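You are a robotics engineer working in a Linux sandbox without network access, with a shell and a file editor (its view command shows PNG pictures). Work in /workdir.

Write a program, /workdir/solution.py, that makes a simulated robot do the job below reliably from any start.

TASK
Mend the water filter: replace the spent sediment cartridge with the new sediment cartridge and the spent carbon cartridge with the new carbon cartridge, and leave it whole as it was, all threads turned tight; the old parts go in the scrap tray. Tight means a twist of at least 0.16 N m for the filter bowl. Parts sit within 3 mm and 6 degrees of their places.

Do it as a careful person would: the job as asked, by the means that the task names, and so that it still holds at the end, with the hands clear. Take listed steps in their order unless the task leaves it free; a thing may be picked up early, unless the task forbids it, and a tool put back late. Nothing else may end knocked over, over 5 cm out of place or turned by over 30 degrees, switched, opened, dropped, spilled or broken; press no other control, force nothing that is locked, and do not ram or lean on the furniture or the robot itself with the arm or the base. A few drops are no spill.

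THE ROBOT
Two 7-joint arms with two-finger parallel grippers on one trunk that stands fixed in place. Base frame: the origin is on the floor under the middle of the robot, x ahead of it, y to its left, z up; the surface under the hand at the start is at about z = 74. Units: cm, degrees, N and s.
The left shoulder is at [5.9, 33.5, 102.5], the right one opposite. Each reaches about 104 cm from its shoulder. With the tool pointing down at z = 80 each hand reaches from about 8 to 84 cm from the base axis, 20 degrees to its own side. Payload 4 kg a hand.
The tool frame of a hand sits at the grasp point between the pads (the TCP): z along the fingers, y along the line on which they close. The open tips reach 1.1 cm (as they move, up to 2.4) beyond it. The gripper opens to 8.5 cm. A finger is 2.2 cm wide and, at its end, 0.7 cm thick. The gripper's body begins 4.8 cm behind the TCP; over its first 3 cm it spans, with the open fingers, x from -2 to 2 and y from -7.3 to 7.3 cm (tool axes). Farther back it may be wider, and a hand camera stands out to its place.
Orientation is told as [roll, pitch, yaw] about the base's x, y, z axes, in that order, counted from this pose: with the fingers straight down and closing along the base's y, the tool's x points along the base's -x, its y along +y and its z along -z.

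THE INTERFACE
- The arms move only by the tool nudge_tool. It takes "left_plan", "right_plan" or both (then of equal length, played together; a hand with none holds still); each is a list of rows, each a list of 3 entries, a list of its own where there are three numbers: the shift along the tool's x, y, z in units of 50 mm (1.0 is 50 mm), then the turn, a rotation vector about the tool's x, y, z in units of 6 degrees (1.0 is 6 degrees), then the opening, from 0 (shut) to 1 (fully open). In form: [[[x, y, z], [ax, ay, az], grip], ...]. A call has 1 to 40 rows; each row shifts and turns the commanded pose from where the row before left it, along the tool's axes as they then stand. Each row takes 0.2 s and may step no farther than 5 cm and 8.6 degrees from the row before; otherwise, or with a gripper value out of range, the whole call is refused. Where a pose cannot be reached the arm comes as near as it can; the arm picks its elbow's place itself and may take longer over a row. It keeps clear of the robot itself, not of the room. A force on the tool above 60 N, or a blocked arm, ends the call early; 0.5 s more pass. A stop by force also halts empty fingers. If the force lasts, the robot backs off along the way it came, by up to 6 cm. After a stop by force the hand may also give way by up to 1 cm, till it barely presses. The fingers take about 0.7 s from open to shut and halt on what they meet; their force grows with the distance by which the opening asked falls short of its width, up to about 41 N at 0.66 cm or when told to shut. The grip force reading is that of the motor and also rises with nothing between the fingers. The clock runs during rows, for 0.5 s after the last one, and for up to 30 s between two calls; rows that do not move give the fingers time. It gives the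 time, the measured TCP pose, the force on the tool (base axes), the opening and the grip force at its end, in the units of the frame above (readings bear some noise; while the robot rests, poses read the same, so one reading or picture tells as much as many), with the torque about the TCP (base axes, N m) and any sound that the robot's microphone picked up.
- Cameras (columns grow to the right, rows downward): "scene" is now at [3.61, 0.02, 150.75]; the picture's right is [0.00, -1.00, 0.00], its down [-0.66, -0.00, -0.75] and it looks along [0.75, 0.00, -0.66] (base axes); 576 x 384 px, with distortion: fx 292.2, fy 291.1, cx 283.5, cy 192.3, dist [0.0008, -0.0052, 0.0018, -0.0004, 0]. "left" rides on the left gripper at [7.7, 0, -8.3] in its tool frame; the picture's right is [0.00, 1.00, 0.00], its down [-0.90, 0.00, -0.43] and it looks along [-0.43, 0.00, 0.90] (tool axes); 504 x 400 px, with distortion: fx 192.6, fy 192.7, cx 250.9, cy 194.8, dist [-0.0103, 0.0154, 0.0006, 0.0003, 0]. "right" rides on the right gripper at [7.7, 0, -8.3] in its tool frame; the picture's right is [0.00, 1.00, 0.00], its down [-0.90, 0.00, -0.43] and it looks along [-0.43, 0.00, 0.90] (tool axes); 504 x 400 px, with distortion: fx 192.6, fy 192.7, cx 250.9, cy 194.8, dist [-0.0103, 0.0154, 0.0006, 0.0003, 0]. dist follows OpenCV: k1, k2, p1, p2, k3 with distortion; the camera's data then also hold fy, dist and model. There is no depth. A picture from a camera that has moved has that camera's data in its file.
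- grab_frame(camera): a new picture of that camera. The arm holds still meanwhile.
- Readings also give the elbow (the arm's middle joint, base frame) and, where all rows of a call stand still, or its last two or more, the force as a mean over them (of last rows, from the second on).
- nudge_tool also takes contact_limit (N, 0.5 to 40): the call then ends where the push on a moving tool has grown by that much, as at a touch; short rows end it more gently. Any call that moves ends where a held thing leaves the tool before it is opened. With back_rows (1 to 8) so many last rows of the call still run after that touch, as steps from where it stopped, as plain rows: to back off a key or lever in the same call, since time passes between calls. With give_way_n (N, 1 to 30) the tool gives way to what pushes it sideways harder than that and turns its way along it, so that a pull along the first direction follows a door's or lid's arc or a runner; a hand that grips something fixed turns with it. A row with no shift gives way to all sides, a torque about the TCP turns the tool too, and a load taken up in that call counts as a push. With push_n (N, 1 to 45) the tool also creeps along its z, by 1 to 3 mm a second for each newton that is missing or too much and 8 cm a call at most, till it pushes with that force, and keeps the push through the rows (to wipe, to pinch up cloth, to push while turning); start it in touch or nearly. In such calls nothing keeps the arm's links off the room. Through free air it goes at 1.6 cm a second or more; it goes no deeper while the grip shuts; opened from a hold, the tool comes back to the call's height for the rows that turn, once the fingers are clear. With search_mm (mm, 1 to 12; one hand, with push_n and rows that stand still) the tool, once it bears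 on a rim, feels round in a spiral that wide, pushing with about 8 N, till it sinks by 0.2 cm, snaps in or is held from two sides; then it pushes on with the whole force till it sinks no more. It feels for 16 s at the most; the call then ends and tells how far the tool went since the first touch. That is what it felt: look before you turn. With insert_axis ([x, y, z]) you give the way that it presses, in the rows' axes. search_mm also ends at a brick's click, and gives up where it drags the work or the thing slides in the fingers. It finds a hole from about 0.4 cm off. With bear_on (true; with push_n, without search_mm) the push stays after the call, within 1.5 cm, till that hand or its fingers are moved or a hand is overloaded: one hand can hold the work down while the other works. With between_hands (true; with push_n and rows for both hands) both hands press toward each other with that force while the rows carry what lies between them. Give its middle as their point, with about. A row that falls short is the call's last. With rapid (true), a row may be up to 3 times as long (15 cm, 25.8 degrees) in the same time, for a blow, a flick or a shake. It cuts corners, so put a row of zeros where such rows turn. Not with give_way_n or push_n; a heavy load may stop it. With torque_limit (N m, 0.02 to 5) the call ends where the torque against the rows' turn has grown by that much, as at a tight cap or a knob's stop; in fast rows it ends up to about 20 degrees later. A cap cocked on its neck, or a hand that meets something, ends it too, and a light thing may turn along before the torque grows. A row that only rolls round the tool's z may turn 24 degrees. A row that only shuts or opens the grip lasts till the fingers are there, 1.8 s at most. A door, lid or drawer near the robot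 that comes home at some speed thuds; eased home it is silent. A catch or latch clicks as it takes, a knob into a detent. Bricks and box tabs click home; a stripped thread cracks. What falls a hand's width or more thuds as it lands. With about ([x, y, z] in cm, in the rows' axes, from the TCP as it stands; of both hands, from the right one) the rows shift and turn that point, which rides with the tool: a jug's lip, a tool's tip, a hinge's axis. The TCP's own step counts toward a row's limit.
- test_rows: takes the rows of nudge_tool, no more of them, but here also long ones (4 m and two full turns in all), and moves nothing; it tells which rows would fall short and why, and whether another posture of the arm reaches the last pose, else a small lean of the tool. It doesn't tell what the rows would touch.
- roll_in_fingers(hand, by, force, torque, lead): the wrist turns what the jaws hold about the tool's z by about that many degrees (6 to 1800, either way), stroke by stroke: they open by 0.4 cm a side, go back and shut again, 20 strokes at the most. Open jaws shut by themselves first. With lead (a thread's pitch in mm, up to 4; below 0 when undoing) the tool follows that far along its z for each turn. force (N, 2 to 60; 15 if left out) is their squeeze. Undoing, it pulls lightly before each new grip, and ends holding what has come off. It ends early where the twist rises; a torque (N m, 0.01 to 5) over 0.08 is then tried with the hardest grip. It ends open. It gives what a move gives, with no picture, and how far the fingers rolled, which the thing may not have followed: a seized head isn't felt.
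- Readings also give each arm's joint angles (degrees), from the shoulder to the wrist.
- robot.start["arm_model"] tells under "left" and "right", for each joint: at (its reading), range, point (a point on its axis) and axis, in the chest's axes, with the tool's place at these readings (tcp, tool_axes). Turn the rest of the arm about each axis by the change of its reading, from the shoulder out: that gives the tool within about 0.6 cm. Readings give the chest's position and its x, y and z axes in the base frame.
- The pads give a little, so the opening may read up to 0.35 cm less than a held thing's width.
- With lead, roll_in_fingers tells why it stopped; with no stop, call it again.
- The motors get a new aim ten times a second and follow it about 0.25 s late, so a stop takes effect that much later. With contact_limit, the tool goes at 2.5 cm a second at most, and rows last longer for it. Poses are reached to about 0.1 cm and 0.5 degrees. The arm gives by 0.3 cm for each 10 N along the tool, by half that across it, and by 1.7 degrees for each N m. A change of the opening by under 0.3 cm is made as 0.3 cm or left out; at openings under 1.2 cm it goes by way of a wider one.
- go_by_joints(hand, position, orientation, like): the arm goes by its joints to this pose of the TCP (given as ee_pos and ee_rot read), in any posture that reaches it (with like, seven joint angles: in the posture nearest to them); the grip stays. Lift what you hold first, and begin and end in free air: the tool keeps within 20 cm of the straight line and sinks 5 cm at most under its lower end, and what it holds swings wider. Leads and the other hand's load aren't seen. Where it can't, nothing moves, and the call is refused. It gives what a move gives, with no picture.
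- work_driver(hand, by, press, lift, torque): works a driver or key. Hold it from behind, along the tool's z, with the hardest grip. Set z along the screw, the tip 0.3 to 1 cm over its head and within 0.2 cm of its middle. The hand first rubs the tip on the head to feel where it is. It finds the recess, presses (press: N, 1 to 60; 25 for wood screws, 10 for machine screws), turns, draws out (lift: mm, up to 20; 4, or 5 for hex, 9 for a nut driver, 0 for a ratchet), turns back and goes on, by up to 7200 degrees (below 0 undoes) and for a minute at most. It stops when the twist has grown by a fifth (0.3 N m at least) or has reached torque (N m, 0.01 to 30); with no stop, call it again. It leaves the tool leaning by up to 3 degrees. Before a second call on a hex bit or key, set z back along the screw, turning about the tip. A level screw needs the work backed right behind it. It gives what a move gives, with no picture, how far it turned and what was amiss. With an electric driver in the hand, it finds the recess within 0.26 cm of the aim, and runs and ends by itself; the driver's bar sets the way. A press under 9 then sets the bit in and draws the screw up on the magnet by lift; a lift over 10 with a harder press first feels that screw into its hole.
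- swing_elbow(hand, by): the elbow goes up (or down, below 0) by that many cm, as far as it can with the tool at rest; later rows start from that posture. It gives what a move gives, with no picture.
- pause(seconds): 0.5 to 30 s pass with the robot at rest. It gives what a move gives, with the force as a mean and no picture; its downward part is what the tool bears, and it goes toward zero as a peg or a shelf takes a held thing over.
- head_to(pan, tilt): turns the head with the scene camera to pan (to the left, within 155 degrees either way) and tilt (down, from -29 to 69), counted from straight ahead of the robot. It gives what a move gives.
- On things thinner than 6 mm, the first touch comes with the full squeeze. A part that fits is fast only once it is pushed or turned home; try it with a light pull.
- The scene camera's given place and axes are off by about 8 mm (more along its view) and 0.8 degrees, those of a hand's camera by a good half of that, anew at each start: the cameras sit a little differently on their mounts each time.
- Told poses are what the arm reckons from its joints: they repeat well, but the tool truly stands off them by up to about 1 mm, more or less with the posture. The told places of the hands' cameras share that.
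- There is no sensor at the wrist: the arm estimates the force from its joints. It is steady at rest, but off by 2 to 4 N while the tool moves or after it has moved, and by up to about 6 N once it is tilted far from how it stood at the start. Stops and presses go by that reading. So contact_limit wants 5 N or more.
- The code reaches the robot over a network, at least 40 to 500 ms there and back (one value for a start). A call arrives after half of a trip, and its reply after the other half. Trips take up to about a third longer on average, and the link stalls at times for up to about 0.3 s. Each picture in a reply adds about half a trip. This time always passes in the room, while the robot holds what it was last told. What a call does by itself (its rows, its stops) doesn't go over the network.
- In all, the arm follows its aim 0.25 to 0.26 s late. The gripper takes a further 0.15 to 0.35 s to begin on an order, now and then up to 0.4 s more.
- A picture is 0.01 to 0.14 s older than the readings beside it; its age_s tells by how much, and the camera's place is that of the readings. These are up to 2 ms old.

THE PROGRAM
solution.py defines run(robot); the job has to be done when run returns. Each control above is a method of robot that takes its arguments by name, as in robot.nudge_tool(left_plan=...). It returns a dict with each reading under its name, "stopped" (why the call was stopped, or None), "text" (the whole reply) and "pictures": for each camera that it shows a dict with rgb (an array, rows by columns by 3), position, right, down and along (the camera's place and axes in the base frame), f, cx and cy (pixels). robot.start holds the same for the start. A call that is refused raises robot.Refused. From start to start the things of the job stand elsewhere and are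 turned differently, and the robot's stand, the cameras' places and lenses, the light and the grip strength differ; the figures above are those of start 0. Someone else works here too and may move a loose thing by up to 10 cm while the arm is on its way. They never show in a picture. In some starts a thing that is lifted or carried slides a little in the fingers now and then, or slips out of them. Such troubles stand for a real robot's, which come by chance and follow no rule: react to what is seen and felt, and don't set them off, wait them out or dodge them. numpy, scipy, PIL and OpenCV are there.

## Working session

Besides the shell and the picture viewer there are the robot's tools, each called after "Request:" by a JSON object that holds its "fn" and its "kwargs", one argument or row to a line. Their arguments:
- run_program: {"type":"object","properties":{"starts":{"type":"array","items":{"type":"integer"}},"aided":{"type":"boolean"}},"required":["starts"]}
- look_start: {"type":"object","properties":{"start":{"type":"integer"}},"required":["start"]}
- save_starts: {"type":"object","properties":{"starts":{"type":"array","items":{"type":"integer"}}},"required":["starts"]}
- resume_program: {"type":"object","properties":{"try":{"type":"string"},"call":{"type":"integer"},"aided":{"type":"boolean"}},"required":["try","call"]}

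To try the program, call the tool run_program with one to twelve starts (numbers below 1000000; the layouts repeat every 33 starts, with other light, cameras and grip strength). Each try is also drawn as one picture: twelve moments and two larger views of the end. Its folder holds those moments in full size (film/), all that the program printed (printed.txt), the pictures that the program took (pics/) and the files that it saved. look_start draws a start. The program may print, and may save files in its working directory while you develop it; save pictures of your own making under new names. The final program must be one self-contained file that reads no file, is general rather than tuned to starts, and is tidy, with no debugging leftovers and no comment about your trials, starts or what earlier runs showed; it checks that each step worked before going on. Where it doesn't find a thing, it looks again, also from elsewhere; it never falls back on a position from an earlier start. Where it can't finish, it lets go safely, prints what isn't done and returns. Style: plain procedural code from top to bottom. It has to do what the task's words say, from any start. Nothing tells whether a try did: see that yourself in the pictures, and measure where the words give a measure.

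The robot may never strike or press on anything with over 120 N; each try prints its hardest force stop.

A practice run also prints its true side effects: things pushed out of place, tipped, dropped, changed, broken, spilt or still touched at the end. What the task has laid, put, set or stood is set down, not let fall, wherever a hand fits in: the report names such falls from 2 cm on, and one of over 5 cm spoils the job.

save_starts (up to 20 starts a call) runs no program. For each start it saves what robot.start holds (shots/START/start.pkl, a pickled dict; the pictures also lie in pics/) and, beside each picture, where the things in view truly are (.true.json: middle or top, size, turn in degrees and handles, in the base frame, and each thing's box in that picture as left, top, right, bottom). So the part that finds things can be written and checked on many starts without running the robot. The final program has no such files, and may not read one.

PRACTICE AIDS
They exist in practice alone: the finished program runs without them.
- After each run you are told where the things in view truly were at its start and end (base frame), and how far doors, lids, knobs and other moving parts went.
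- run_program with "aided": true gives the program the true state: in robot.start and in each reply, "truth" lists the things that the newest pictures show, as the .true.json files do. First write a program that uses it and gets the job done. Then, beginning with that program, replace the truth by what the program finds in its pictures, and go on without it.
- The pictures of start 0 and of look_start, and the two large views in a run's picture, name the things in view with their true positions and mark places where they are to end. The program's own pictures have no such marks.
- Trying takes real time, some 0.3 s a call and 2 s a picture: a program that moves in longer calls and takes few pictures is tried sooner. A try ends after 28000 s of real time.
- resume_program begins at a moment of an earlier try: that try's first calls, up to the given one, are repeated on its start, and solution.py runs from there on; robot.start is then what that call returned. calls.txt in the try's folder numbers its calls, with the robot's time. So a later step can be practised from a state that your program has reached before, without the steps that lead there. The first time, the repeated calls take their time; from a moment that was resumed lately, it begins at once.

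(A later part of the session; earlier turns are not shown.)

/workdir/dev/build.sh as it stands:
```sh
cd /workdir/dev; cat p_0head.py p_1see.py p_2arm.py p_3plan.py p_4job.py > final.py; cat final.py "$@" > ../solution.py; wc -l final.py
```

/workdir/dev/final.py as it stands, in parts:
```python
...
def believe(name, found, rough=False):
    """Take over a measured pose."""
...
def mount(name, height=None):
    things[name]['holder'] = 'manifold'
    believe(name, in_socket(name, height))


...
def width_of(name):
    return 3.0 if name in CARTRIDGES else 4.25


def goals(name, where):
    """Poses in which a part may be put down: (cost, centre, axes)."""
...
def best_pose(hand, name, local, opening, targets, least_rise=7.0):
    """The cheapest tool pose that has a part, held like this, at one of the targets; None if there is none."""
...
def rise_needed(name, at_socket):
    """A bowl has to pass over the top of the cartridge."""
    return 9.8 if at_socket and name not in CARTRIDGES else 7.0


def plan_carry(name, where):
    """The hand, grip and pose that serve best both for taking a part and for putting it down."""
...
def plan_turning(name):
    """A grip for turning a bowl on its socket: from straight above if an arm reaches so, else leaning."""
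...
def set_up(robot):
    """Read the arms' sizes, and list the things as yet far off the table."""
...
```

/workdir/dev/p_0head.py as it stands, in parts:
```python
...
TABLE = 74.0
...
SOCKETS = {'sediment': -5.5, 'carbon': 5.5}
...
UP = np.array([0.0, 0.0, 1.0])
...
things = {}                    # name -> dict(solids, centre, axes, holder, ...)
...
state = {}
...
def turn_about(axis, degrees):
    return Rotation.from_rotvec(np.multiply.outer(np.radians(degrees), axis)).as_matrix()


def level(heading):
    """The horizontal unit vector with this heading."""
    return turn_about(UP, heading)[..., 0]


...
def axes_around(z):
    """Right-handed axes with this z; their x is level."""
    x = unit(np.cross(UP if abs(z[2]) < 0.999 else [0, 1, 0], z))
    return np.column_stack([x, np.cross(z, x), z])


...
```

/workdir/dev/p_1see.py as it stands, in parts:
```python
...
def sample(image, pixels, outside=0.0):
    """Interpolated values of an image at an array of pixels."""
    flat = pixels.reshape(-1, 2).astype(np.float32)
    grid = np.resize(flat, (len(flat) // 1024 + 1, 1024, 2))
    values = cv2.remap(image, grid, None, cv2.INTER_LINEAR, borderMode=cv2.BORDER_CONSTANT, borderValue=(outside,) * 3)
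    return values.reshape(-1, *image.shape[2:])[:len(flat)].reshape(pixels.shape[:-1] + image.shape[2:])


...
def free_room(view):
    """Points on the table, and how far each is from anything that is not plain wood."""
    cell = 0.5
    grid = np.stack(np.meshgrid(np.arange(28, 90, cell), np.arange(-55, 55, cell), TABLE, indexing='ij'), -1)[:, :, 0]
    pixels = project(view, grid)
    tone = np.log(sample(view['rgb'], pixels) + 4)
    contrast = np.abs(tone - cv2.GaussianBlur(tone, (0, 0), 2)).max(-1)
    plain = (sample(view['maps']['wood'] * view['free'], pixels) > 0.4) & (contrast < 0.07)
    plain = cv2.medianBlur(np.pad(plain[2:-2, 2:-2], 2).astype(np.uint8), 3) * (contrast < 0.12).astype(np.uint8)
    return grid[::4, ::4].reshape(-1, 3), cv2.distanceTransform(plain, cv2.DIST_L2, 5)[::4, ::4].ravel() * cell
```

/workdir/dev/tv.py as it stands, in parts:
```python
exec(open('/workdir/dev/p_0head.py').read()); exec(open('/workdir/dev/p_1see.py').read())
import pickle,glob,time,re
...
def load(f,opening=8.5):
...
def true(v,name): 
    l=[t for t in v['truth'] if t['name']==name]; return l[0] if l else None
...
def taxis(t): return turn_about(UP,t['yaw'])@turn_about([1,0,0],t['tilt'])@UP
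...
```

View /workdir/m1.png

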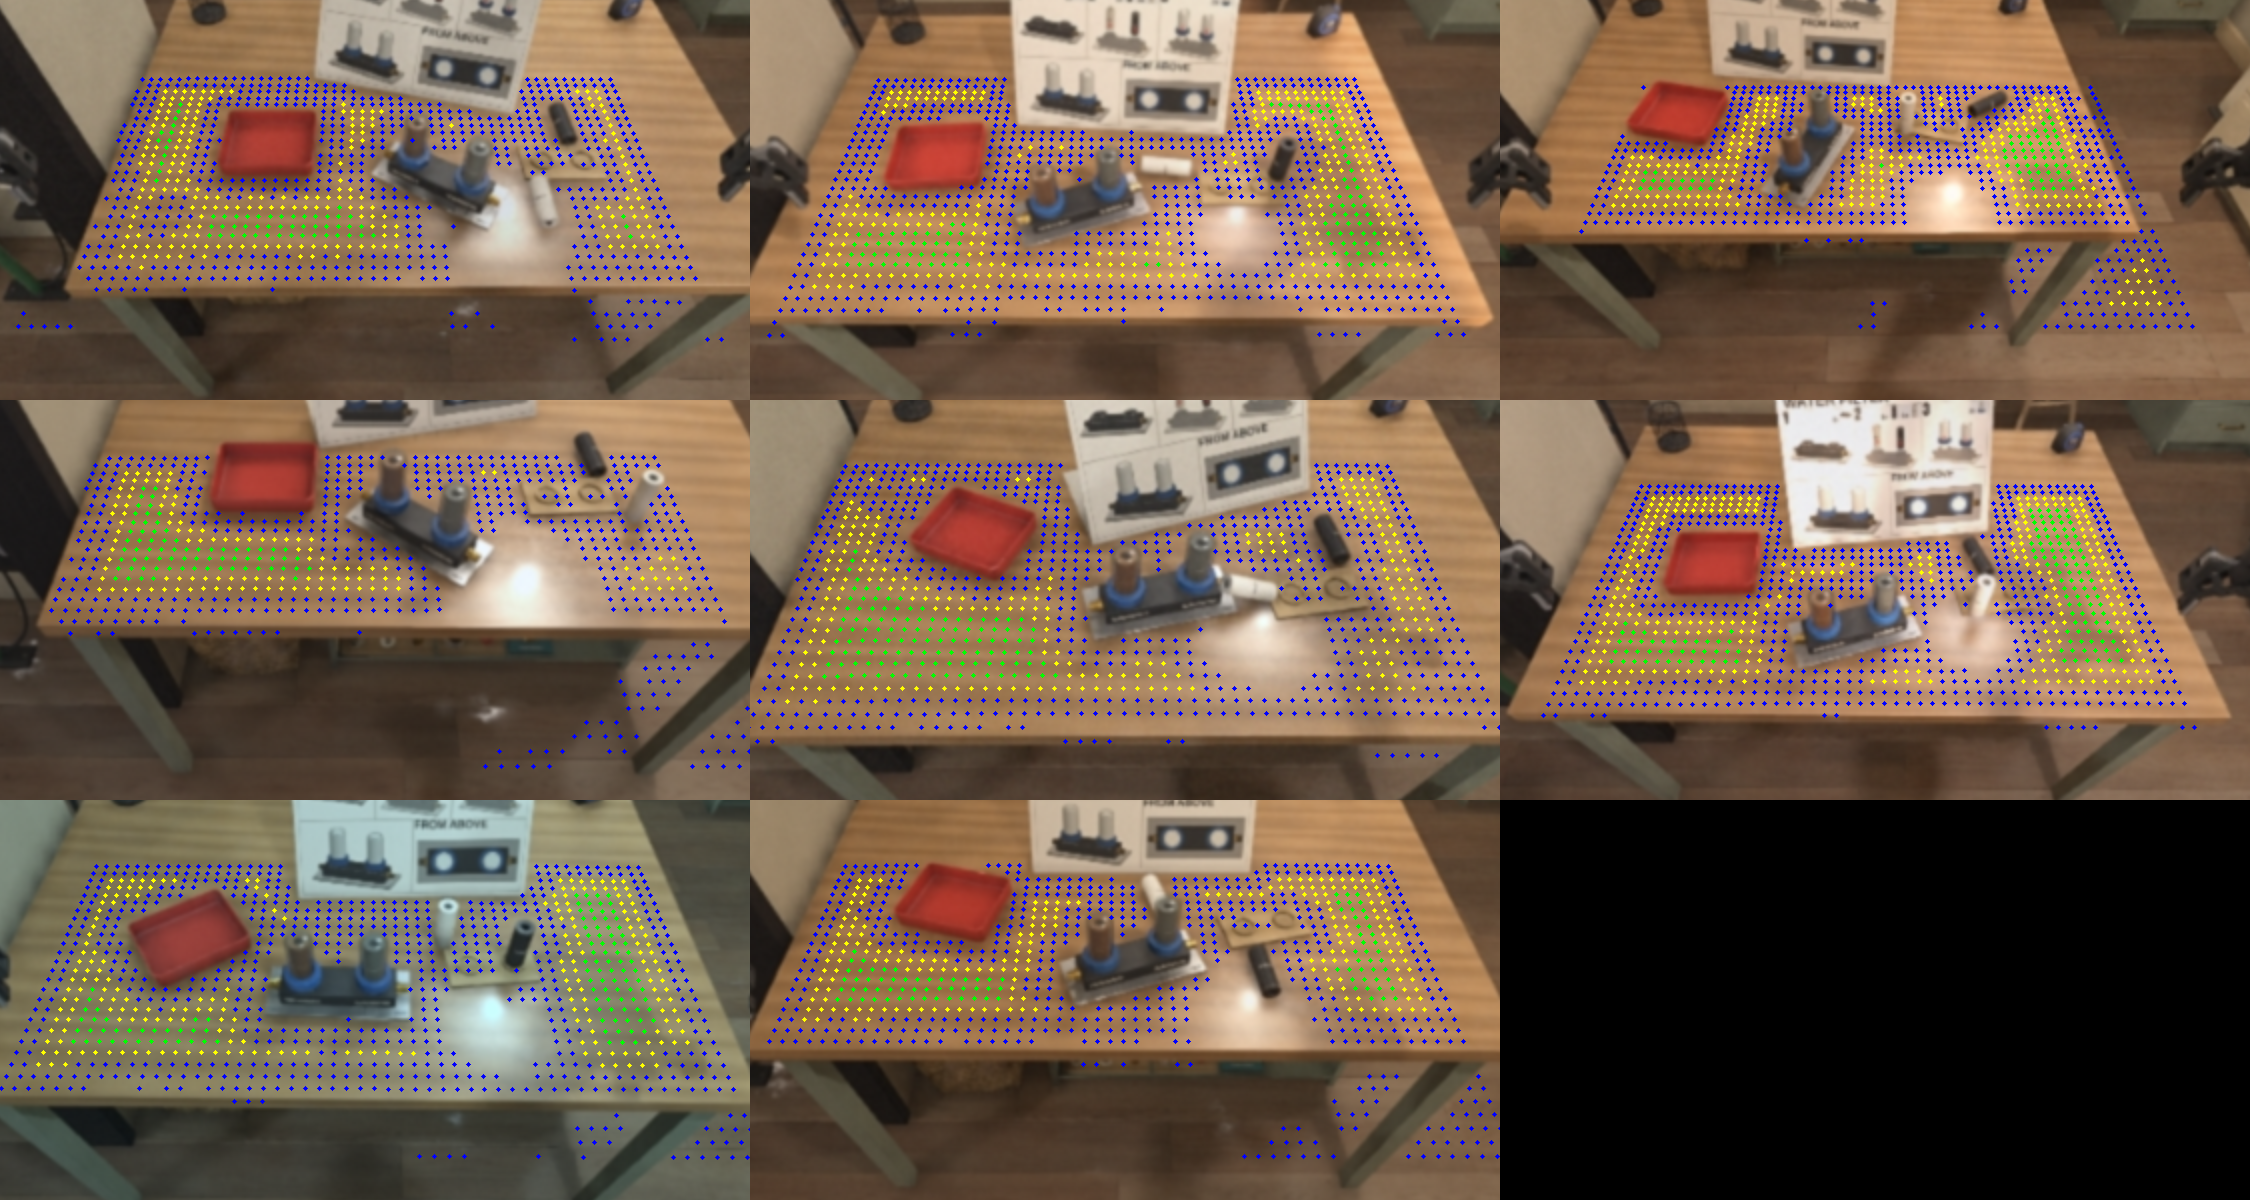

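```bash
cd /workdir/dev; wc -l p_*.py; python3 - <<'E'
s=open('p_1see.py').read()
a=s.index("    plain = (sample(view['maps']['wood'] * view['free']")
s=s[:a]+'''    plain = (sample((view['maps']['wood'] + view['maps']['white']) * view['free'], pixels) > 0.4) & (contrast < 0.07)
    plain = cv2.medianBlur(np.pad(plain[2:-2, 2:-2], 2).astype(np.uint8), 3) * (contrast < 0.12).astype(np.uint8)
    room = cv2.distanceTransform(plain, cv2.DIST_L2, 5) * cell
    _, patches, _, middles = cv2.connectedComponentsWithStats((room > 1).astype(np.uint8))
    beside_manifold = np.linalg.norm(grid - things['manifold']['centre'], axis=-1) < 13
    room *= np.isin(patches, patches[beside_manifold & (room > 1)])
    return grid[::4, ::4].reshape(-1, 3), room[::4, ::4].ravel()


'''
s=s.replace("_, patches, _, middles = cv2.connectedComponentsWithStats((room > 1).astype(np.uint8))","patches = cv2.connectedComponents((room > 1).astype(np.uint8))[1]")
open('p_1see.py','w').write(s)
s=open('tv.py').read().replace("exec(open('/workdir/dev/p_0head.py').read()); exec(open('/workdir/dev/p_1see.py').read())","exec(open('/workdir/dev/final.py').read())")
open('tv.py','w').write(s)
E
sh build.sh; cat > t6.py <<'E'
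exec(open('tv.py').read())
import json,sys
class R: pass
def free_room(view):
    g=np.stack(np.meshgrid(np.arange(48,90,2.),np.arange(-45,45,2.),TABLE,indexing='ij'),-1).reshape(-1,3); return g,np.full(len(g),10.)
def d(p):
    if not p: return 'NONE'
    l=np.degrees(np.arccos(-p['axes'][2,2])); sl=np.degrees(np.arctan2(-p['local'][1][0,2],-p['local'][1][2,2]))
    return f"{p['hand'][0]} c{p['cost']:.1f} s{sl:.0f} l{l:.0f} y{np.degrees(p['axes'][2,1]):.0f} o{p['opening']:.1f} r{p['rise']:.0f}"
for i in (map(int,sys.argv[1:]) if len(sys.argv)>1 else range(33)):
    r=R(); r.start=pickle.load(open(f'../shots/{i}/start.pkl','rb')); things.clear(); set_up(r); state['overview']=None
    T={}
    for f in glob.glob(f'../shots/{i}/pics/*.true.json'):
        t=json.load(open(f)); T.update({x['name']:x for x in (t if isinstance(t,list) else t['things'])})
    m=T['filter manifold']; believe('manifold',dict(centre=np.r_[m['centre'][:2],74.],axes=turn_about(UP,m['yaw'])))
    t=T.get('scrap'); 
    if t: believe('tray',dict(centre=np.r_[t['top'][:2],74.],axes=turn_about(UP,t.get('yaw',0))))
    else: believe('tray',dict(centre=np.r_[70,28,74.],axes=np.eye(3)))
    l=[x for x in T if x.startswith('water')]
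    if l: l=T[l[0]]; believe('leaflet',dict(centre=np.r_[l['centre'][:2],87.2]-2*level(l['yaw']+90),axes=turn_about(UP,l['yaw'])@turn_about([1,0,0],60)))
    for k in SOCKETS:
        t=T.get(f'new {k} cartridge')
        if t: believe('new '+k,dict(centre=np.array(t['centre']),axes=axes_around(taxis(t))))
    out=f'{i}'; t0=time.time()
    for k in SOCKETS:
        b=k+' bowl'; p=plan_turning(b); out+=f'\n  T {d(p)}'
        things[b].update(holder=None); q=best_pose(p['hand'],b,p['local'],5.8,goals(b,'table')); believe(b,dict(centre=q['place']+q['axes']@q['local'][0],axes=np.eye(3)))
        for n,w in (('spent '+k,'tray'),('new '+k,'socket'),(b,'socket')):
            if abs(things[n]['centre'][1])>99: continue
            p=plan_carry(n,w); out+=' | '+d(p)
            if not p: out+=' relay '+d(plan_carry(n,'table'))+str(things[n]['centre'])+str(things[n]['axes'][:,2])
            else:
                q=best_pose(p['hand'],n,p['local'],width_of(n)+1.6,goals(n,w),rise_needed(n,w=='socket')); out+=f" > c{q['cost']:.1f}"
            if w=='tray': things[n]['holder']=None; believe(n,dict(centre=q['place']+q['axes']@q['local'][0],axes=q['axes']@q['local'][1]))
            else: mount(n)
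    print(out,round(time.time()-t0,1))
E
python3 t6.py
```

```text
  143 p_0head.py
  311 p_1see.py
  290 p_2arm.py
  239 p_3plan.py
  382 p_4job.py
 1365 total
1369 final.py
0
  T l c2.9 s-0 l0 y0 o6.4 r10 | l c1.7 s55 l55 y0 o5.4 r11 > c6.0 | r c2.1 s55 l35 y-0 o5.4 r15 > c1.6 | l c0.1 s-0 l0 y0 o6.7 r15 > c2.8
  T l c3.9 s-0 l0 y0 o6.4 r10 | NONE relay r c1.1 s45 l45 y0 o5.4 r11[62.97  0.93 82.9 ][0. 0. 1.] | r c0.9 s55 l35 y-0 o5.4 r15 > c1.6 | r c0.4 s20 l20 y0 o6.7 r15 > c2.5 11.9
1
  T l c3.4 s-0 l0 y0 o6.4 r10 | l c1.7 s55 l55 y0 o5.4 r11 > c4.2 | l c2.2 s35 l55 y-0 o5.4 r15 > c1.0 | l c0.3 s20 l20 y0 o6.7 r15 > c2.9
  T r c2.8 s-0 l0 y0 o6.4 r10 | NONE relay r c1.1 s45 l45 y0 o5.4 r11[58.98 -5.99 82.9 ][0. 0. 1.] | r c0.0 s-0 l0 y0 o5.4 r14 > c0.1 | r c0.3 s-0 l0 y0 o6.7 r15 > c2.8 16.1
2
  T l c3.5 s-0 l0 y0 o6.4 r10 | l c1.9 s55 l55 y0 o5.4 r11 > c4.2 | r c0.6 s20 l20 y0 o5.4 r15 > c1.0 | l c0.3 s20 l20 y0 o6.7 r15 > c3.0
  T r c3.5 s-0 l0 y0 o6.4 r10 | NONE relay r c1.1 s45 l45 y0 o5.4 r11[61.56 -2.88 82.9 ][0. 0. 1.] | r c0.3 s20 l20 y0 o5.4 r14 > c0.2 | r c0.4 s20 l20 y0 o6.7 r15 > c2.5 14.4
3
  T l c3.6 s-0 l0 y0 o6.4 r10 | l c1.6 s55 l55 y0 o5.4 r11 > c3.6 | r c0.2 s20 l20 y0 o5.4 r14 > c0.2 | r c0.2 s20 l20 y0 o6.7 r15 > c2.9
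  T r c2.8 s-0 l0 y0 o6.4 r10 | NONE relay r c1.6 s55 l55 y0 o5.4 r11[58.86 -9.98 82.9 ][0. 0. 1.] | r c2.9 s55 l35 y-0 o5.4 r15 > c1.6 | r c0.1 s-0 l0 y0 o6.7 r15 > c2.3 13.6
4
  T l c2.8 s-0 l0 y0 o6.4 r10 | l c1.7 s55 l55 y0 o5.4 r11 > c4.0 | r c2.3 s55 l35 y-0 o5.4 r15 > c1.6 | l c0.1 s-0 l0 y0 o6.7 r15 > c2.7
  T r c2.8 s-0 l0 y0 o6.4 r10 | NONE relay r c1.1 s45 l45 y0 o5.4 r11[54.57 -1.57 82.9 ][0. 0. 1.] | r c0.2 s20 l20 y0 o5.4 r15 > c0.3 | r c0.1 s-0 l0 y0 o6.7 r15 > c2.3 14.9
5
  T l c3.5 s-0 l0 y0 o6.4 r10 | l c1.6 s55 l55 y0 o5.4 r11 > c5.3 | r c5.5 s55 l38 y-15 o5.4 r15 > c1.6 | l c0.3 s20 l20 y0 o6.7 r15 > c2.9
  T r c3.8 s-0 l0 y0 o6.4 r10 | NONE relay r c1.4 s45 l45 y0 o5.4 r11[65.69 -7.2  82.9 ][0. 0. 1.] | l c2.6 s35 l55 y-0 o5.4 r15 > c0.8 | r c0.4 s20 l20 y0 o6.7 r15 > c2.5 12.3
6
  T l c3.4 s-0 l0 y0 o6.4 r10 | l c1.6 s55 l55 y0 o5.4 r11 > c3.8 | r c0.3 s20 l20 y0 o5.4 r14 > c0.2 | r c0.2 s20 l20 y0 o6.7 r15 > c2.9
  T r c2.8 s-0 l0 y0 o6.4 r10 | l c1.6 s55 l55 y0 o5.4 r11 > c10.6 | r c0.2 s20 l20 y0 o5.4 r15 > c0.4 | r c0.0 s-0 l0 y0 o6.7 r15 > c2.7 13.1
7
  T l c2.8 s-0 l0 y0 o6.4 r10 | l c1.7 s55 l55 y0 o5.4 r11 > c4.3 | l c1.0 s55 l35 y-0 o5.4 r15 > c1.7 | l c0.0 s-0 l0 y0 o6.7 r15 > c2.7
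  T l c2.8 s-0 l0 y0 o6.4 r10 | l c1.6 s55 l55 y0 o5.4 r11 > c6.7 | l c1.7 s35 l55 y-0 o5.4 r15 > c0.7 | l c0.0 s-0 l0 y0 o6.7 r15 > c2.7 11.6
8
  T l c4.0 s-0 l0 y0 o6.4 r10 | l c1.6 s55 l55 y0 o5.4 r11 > c5.5 | l c2.1 s35 l55 y-0 o5.4 r15 > c0.7 | l c0.3 s20 l20 y0 o6.7 r15 > c2.9
  T r c4.7 s-0 l0 y0 o6.4 r10 | NONE relay r c1.8 s55 l55 y0 o5.4 r11[68.94 -8.82 82.9 ][0. 0. 1.] | r c0.2 s20 l20 y0 o5.4 r14 > c0.6 | r c0.4 s20 l20 y0 o6.7 r15 > c2.6 13.9
9
  T l c2.8 s-0 l0 y0 o6.4 r10 | l c1.8 s55 l55 y0 o5.4 r11 > c4.0 | l c2.2 s35 l55 y-0 o5.4 r15 > c1.0 | l c0.0 s-0 l0 y0 o6.7 r15 > c2.7
  T l c2.8 s-0 l0 y0 o6.4 r10 | NONE relay l c1.1 s45 l45 y0 o5.4 r11[55.39  1.56 82.9 ][0. 0. 1.] | r c1.0 s55 l35 y-0 o5.4 r15 > c1.6 | l c0.1 s-0 l0 y0 o6.7 r15 > c2.3 15.5
10
  T r c2.9 s-0 l0 y0 o6.4 r10 | l c1.8 s55 l55 y0 o5.4 r11 > c3.7 | l c2.5 s35 l55 y-0 o5.4 r15 > c1.1 | r c0.1 s-0 l0 y0 o6.7 r15 > c2.8
  T r c2.8 s-0 l0 y0 o6.4 r10 | NONE relay r c1.7 s55 l55 y0 o5.4 r11[ 55.17 -17.41  82.9 ][0. 0. 1.] | r c4.5 s55 l35 y-0 o5.4 r15 > c1.7 | r c0.1 s-0 l0 y0 o6.7 r15 > c2.3 13.6
11
  T l c2.8 s-0 l0 y0 o6.4 r10 | l c1.7 s55 l55 y0 o5.4 r11 > c4.3 | r c0.7 s55 l35 y-0 o5.4 r15 > c1.6 | l c0.1 s-0 l0 y0 o6.7 r15 > c2.7
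  T r c3.0 s-0 l0 y0 o6.4 r10 | NONE relay r c1.1 s45 l45 y0 o5.4 r11[57.12 -1.48 82.9 ][0. 0. 1.] | r c1.3 s55 l35 y-0 o5.4 r15 > c1.6 | r c0.1 s-0 l0 y0 o6.7 r15 > c2.5 14.6
12
  T l c3.1 s-0 l0 y0 o6.4 r10 | l c1.6 s55 l55 y0 o5.4 r11 > c4.1 | r c0.2 s20 l20 y0 o5.4 r14 > c0.2 | l c0.0 s-0 l0 y0 o6.7 r15 > c3.0
  T r c4.4 s-0 l0 y0 o6.4 r10 | NONE relay l c1.3 s45 l45 y0 o5.4 r11[66.23 -3.61 82.9 ][0. 0. 1.] | r c2.9 s55 l35 y-0 o5.4 r15 > c1.9 | r c0.4 s20 l20 y0 o6.7 r15 > c2.5 16.5
13
  T l c2.8 s-0 l0 y0 o6.4 r10 | l c1.6 s55 l55 y0 o5.4 r11 > c3.6 | r c1.0 s55 l35 y-0 o5.4 r15 > c1.6 | l c0.0 s-0 l0 y0 o6.7 r15 > c2.7
  T r c2.8 s-0 l0 y0 o6.4 r10 | NONE relay r c1.8 s55 l55 y0 o5.4 r11[58.39 -6.73 82.9 ][0. 0. 1.] | r c0.0 s-0 l0 y0 o5.4 r15 > c0.0 | r c0.1 s-0 l0 y0 o6.7 r15 > c2.3 15.3
14
  T l c2.8 s-0 l0 y0 o6.4 r10 | l c1.6 s55 l55 y0 o5.4 r11 > c4.8 | r c0.7 s20 l20 y0 o5.4 r14 > c0.2 | l c0.1 s-0 l0 y0 o6.7 r15 > c2.7
  T r c3.4 s-0 l0 y0 o6.4 r10 | NONE relay l c1.6 s55 l55 y0 o5.4 r11[63.13 -6.35 82.9 ][0. 0. 1.] | r c0.3 s20 l20 y0 o5.4 r14 > c0.2 | r c0.4 s20 l20 y0 o6.7 r15 > c2.5 14.5
15
  T l c2.8 s-0 l0 y0 o6.4 r10 | l c1.7 s55 l55 y0 o5.4 r11 > c4.1 | r c0.7 s55 l35 y-0 o5.4 r15 > c1.6 | l c0.1 s-0 l0 y0 o6.7 r15 > c2.7
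  T l c2.8 s-0 l0 y0 o6.4 r10 | NONE relay l c1.1 s45 l45 y0 o5.4 r11[54.89  2.9  82.9 ][0. 0. 1.] | r c0.0 s-0 l0 y0 o5.4 r14 > c0.3 | l c0.1 s-0 l0 y0 o6.7 r15 > c2.3 17.2
16
  T l c2.8 s-0 l0 y0 o6.4 r10 | l c1.6 s55 l55 y0 o5.4 r11 > c4.6 | r c0.6 s35 l35 y0 o5.4 r14 > c0.6 | l c0.1 s-0 l0 y0 o6.7 r15 > c2.7
  T l c3.2 s-20 l20 y0 o6.4 r10 | NONE relay r c1.4 s45 l45 y0 o5.4 r11[70.38  7.98 82.9 ][0. 0. 1.] | r c2.1 s45 l45 y-0 o5.4 r15 > c1.4 | l c0.4 s20 l20 y0 o6.7 r15 > c2.9 11.6
17
  T l c3.8 s-0 l0 y0 o6.4 r10 | l c1.9 s55 l55 y0 o5.4 r11 > c3.9 | r c0.7 s55 l35 y-0 o5.4 r15 > c1.6 | l c0.3 s20 l20 y0 o6.7 r15 > c2.9
  T r c4.0 s-0 l0 y0 o6.4 r10 | NONE relay l c1.1 s45 l45 y0 o5.4 r11[63.98 -1.31 82.9 ][0. 0. 1.] | r c2.9 s55 l35 y-0 o5.4 r15 > c1.6 | r c0.4 s20 l20 y0 o6.7 r15 > c2.5 13.0
18
  T r c3.2 s-20 l20 y0 o6.4 r10 | l c1.9 s55 l55 y0 o5.4 r11 > c4.9 | r c0.2 s20 l20 y0 o5.4 r15 > c0.9 | r c0.2 s20 l20 y0 o6.7 r15 > c3.4
  T r c2.9 s-0 l0 y0 o6.4 r10 | NONE relay r c1.6 s55 l55 y0 o5.4 r11[ 62.09 -12.99  82.9 ][0. 0. 1.] | r c2.4 s55 l35 y-0 o5.4 r15 > c1.6 | r c0.2 s-0 l0 y0 o6.7 r15 > c2.8 12.3
19
  T l c2.8 s-0 l0 y0 o6.4 r10 | l c1.8 s55 l55 y0 o5.4 r11 > c4.2 | r c0.2 s20 l20 y0 o5.4 r14 > c0.6 | l c0.1 s-0 l0 y0 o6.7 r15 > c2.7
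  T r c2.8 s-0 l0 y0 o6.4 r10 | NONE relay r c1.1 s45 l45 y0 o5.4 r11[50.27 -0.05 82.9 ][0. 0. 1.] | r c0.0 s-0 l0 y0 o5.4 r14 > c0.0 | r c0.1 s-0 l0 y0 o6.7 r15 > c2.3 19.0
20
  T l c2.8 s-0 l0 y0 o6.4 r10 | l c1.7 s55 l55 y0 o5.4 r11 > c4.2 | r c0.9 s20 l20 y0 o5.4 r14 > c0.2 | l c0.1 s-0 l0 y0 o6.7 r15 > c2.7
  T r c2.8 s-0 l0 y0 o6.4 r10 | NONE relay r c1.1 s45 l45 y0 o5.4 r11[54.8  0.5 82.9][0. 0. 1.] | r c0.0 s-0 l0 y0 o5.4 r14 > c0.1 | r c0.3 s-0 l0 y0 o6.7 r15 > c2.7 16.3
21
  T l c3.1 s-0 l0 y0 o6.4 r10 | l c1.8 s55 l55 y0 o5.4 r11 > c4.4 | r c0.2 s20 l20 y0 o5.4 r14 > c0.8 | l c0.0 s-0 l0 y0 o6.7 r15 > c3.0
  T r c3.2 s-0 l0 y0 o6.4 r10 | NONE relay r c1.1 s45 l45 y0 o5.4 r11[59.18 -1.79 82.9 ][0. 0. 1.] | l c4.4 s35 l55 y-0 o5.4 r15 > c0.7 | r c0.4 s20 l20 y0 o6.7 r15 > c2.5 14.3
22
  T l c2.8 s-0 l0 y0 o6.4 r10 | l c1.6 s55 l55 y0 o5.4 r11 > c4.9 | r c1.0 s45 l45 y-0 o5.4 r15 > c1.1 | l c0.0 s-0 l0 y0 o6.7 r15 > c2.7
  T r c3.7 s-0 l0 y0 o6.4 r10 | l c2.4 s55 l55 y0 o5.4 r11 > c8.3 | l c3.8 s35 l55 y-0 o5.4 r15 > c0.9 | r c0.3 s20 l20 y0 o6.7 r15 > c2.9 11.4
23
  T l c2.8 s-0 l0 y0 o6.4 r10 | l c1.6 s55 l55 y0 o5.4 r11 > c5.3 | r c0.6 s35 l35 y0 o5.4 r14 > c1.1 | l c0.1 s-0 l0 y0 o6.7 r15 > c2.8
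  T l c3.3 s-20 l20 y0 o6.4 r10 | NONE relay l c1.2 s45 l45 y0 o5.4 r11[71.95 11.79 82.9 ][0. 0. 1.] | r c0.7 s55 l35 y-0 o5.4 r15 > c1.9 | l c0.4 s20 l20 y0 o6.7 r15 > c3.0 10.8
24
  T r c2.8 s-0 l0 y0 o6.4 r10 | r c1.6 s55 l55 y0 o5.4 r11 > c4.2 | r c3.2 s45 l45 y-0 o5.4 r15 > c1.1 | r c0.1 s-0 l0 y0 o6.7 r15 > c2.7
  T r c2.8 s-0 l0 y0 o6.4 r10 | NONE relay l c0.7 s35 l35 y0 o5.4 r11[ 45.09 -13.89  82.9 ][0. 0. 1.] | r c3.5 s55 l38 y-15 o5.4 r15 > c1.6 | r c0.1 s-0 l0 y0 o6.7 r15 > c2.3 14.0
25
  T r c4.4 s-0 l0 y0 o6.4 r10 | l c1.6 s55 l55 y0 o5.4 r11 > c4.2 | r c0.2 s20 l20 y0 o5.4 r14 > c0.2 | r c0.2 s20 l20 y0 o6.7 r15 > c2.9
  T r c3.3 s-0 l0 y0 o6.4 r10 | NONE relay l c1.0 s45 l45 y0 o5.4 r11[ 64.61 -12.69  82.9 ][0. 0. 1.] | r c0.7 s55 l35 y-0 o5.4 r15 > c1.6 | r c0.4 s20 l20 y0 o6.7 r15 > c2.5 12.4
26
  T r c3.3 s-0 l0 y0 o6.4 r10 | l c1.6 s55 l55 y0 o5.4 r11 > c4.1 | r c0.1 s-0 l0 y0 o5.4 r14 > c0.6 | l c0.3 s20 l20 y0 o6.7 r15 > c2.9
  T r c2.8 s-0 l0 y0 o6.4 r10 | NONE relay r c1.6 s55 l55 y0 o5.4 r11[ 57.88 -13.89  82.9 ][0. 0. 1.] | r c3.2 s55 l38 y15 o5.4 r15 > c1.6 | r c0.1 s-0 l0 y0 o6.7 r15 > c2.3 15.5
27
  T r c2.8 s-0 l0 y0 o6.4 r10 | l c1.6 s55 l55 y0 o5.4 r11 > c3.6 | NONE relay r c2.0 s90 l0 y-0 o5.4 r15[ 67.8 -36.4  75.5][1.   0.03 0.  ] | r c0.1 s-0 l0 y0 o6.7 r15 > c2.7
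  T r c2.8 s-0 l0 y0 o6.4 r10 | NONE relay r c1.1 s45 l45 y0 o5.4 r11[ 53.7 -15.1  82.9][0. 0. 1.] | r c0.1 s-0 l0 y0 o5.4 r14 > c0.1 | r c0.1 s-0 l0 y0 o6.7 r15 > c2.3 15.0
28
  T r c2.8 s-0 l0 y0 o6.4 r10 | l c1.6 s55 l55 y0 o5.4 r11 > c4.5 | l c6.8 s55 l26 y-25 o5.4 r15 > c1.6 | r c0.1 s-0 l0 y0 o6.7 r15 > c2.7
  T r c2.8 s-0 l0 y0 o6.4 r10 | NONE relay r c1.7 s55 l55 y0 o5.4 r11[ 56.24 -12.06  82.9 ][0. 0. 1.] | r c4.1 s55 l35 y-0 o5.4 r15 > c1.7 | r c0.1 s-0 l0 y0 o6.7 r15 > c2.3 13.0
29
  T r c2.8 s-0 l0 y0 o6.4 r10 | l c1.6 s55 l55 y0 o5.4 r11 > c3.9 | r c0.0 s-0 l0 y0 o5.4 r14 > c0.0 | r c0.0 s-0 l0 y0 o6.7 r15 > c2.7
  T r c2.8 s-0 l0 y0 o6.4 r10 | NONE relay l c0.7 s35 l35 y0 o5.4 r11[50.61 -4.16 82.9 ][0. 0. 1.] | r c4.9 s55 l35 y-0 o5.4 r15 > c1.7 | r c0.1 s-0 l0 y0 o6.7 r15 > c2.3 16.2
30
  T l c2.8 s-0 l0 y0 o6.4 r10 | l c1.8 s55 l55 y0 o5.4 r11 > c4.0 | r c0.2 s20 l20 y0 o5.4 r14 > c0.7 | l c0.0 s-0 l0 y0 o6.7 r15 > c2.7
  T r c2.8 s-0 l0 y0 o6.4 r10 | l c1.6 s55 l55 y0 o5.4 r11 > c7.6 | r c1.3 s55 l35 y-0 o5.4 r15 > c1.6 | r c0.0 s-0 l0 y0 o6.7 r15 > c2.7 11.9
31
  T l c2.8 s-0 l0 y0 o6.4 r10 | l c1.7 s55 l55 y0 o5.4 r11 > c3.9 | r c0.2 s20 l20 y0 o5.4 r15 > c0.3 | l c0.1 s-0 l0 y0 o6.7 r15 > c2.7
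  T r c2.9 s-0 l0 y0 o6.4 r10 | NONE relay r c1.1 s45 l45 y0 o5.4 r11[56.21 -0.5  82.9 ][0. 0. 1.] | r c0.0 s-0 l0 y0 o5.4 r14 > c0.2 | r c0.3 s-0 l0 y0 o6.7 r15 > c2.8 17.9
32
  T l c4.0 s-0 l0 y0 o6.4 r10 | l c1.6 s55 l55 y0 o5.4 r11 > c6.7 | r c3.4 s55 l35 y-0 o5.4 r15 > c1.8 | l c0.2 s20 l20 y0 o6.7 r15 > c2.9
  T r c3.2 s-20 l20 y0 o6.4 r10 | NONE relay r c1.0 s45 l45 y0 o5.4 r11[70.12 -5.68 82.9 ][0. 0. 1.] | r c3.4 s55 l35 y-0 o5.4 r15 > c1.6 | r c0.4 s20 l20 y0 o6.7 r15 > c3.0 10.1
```

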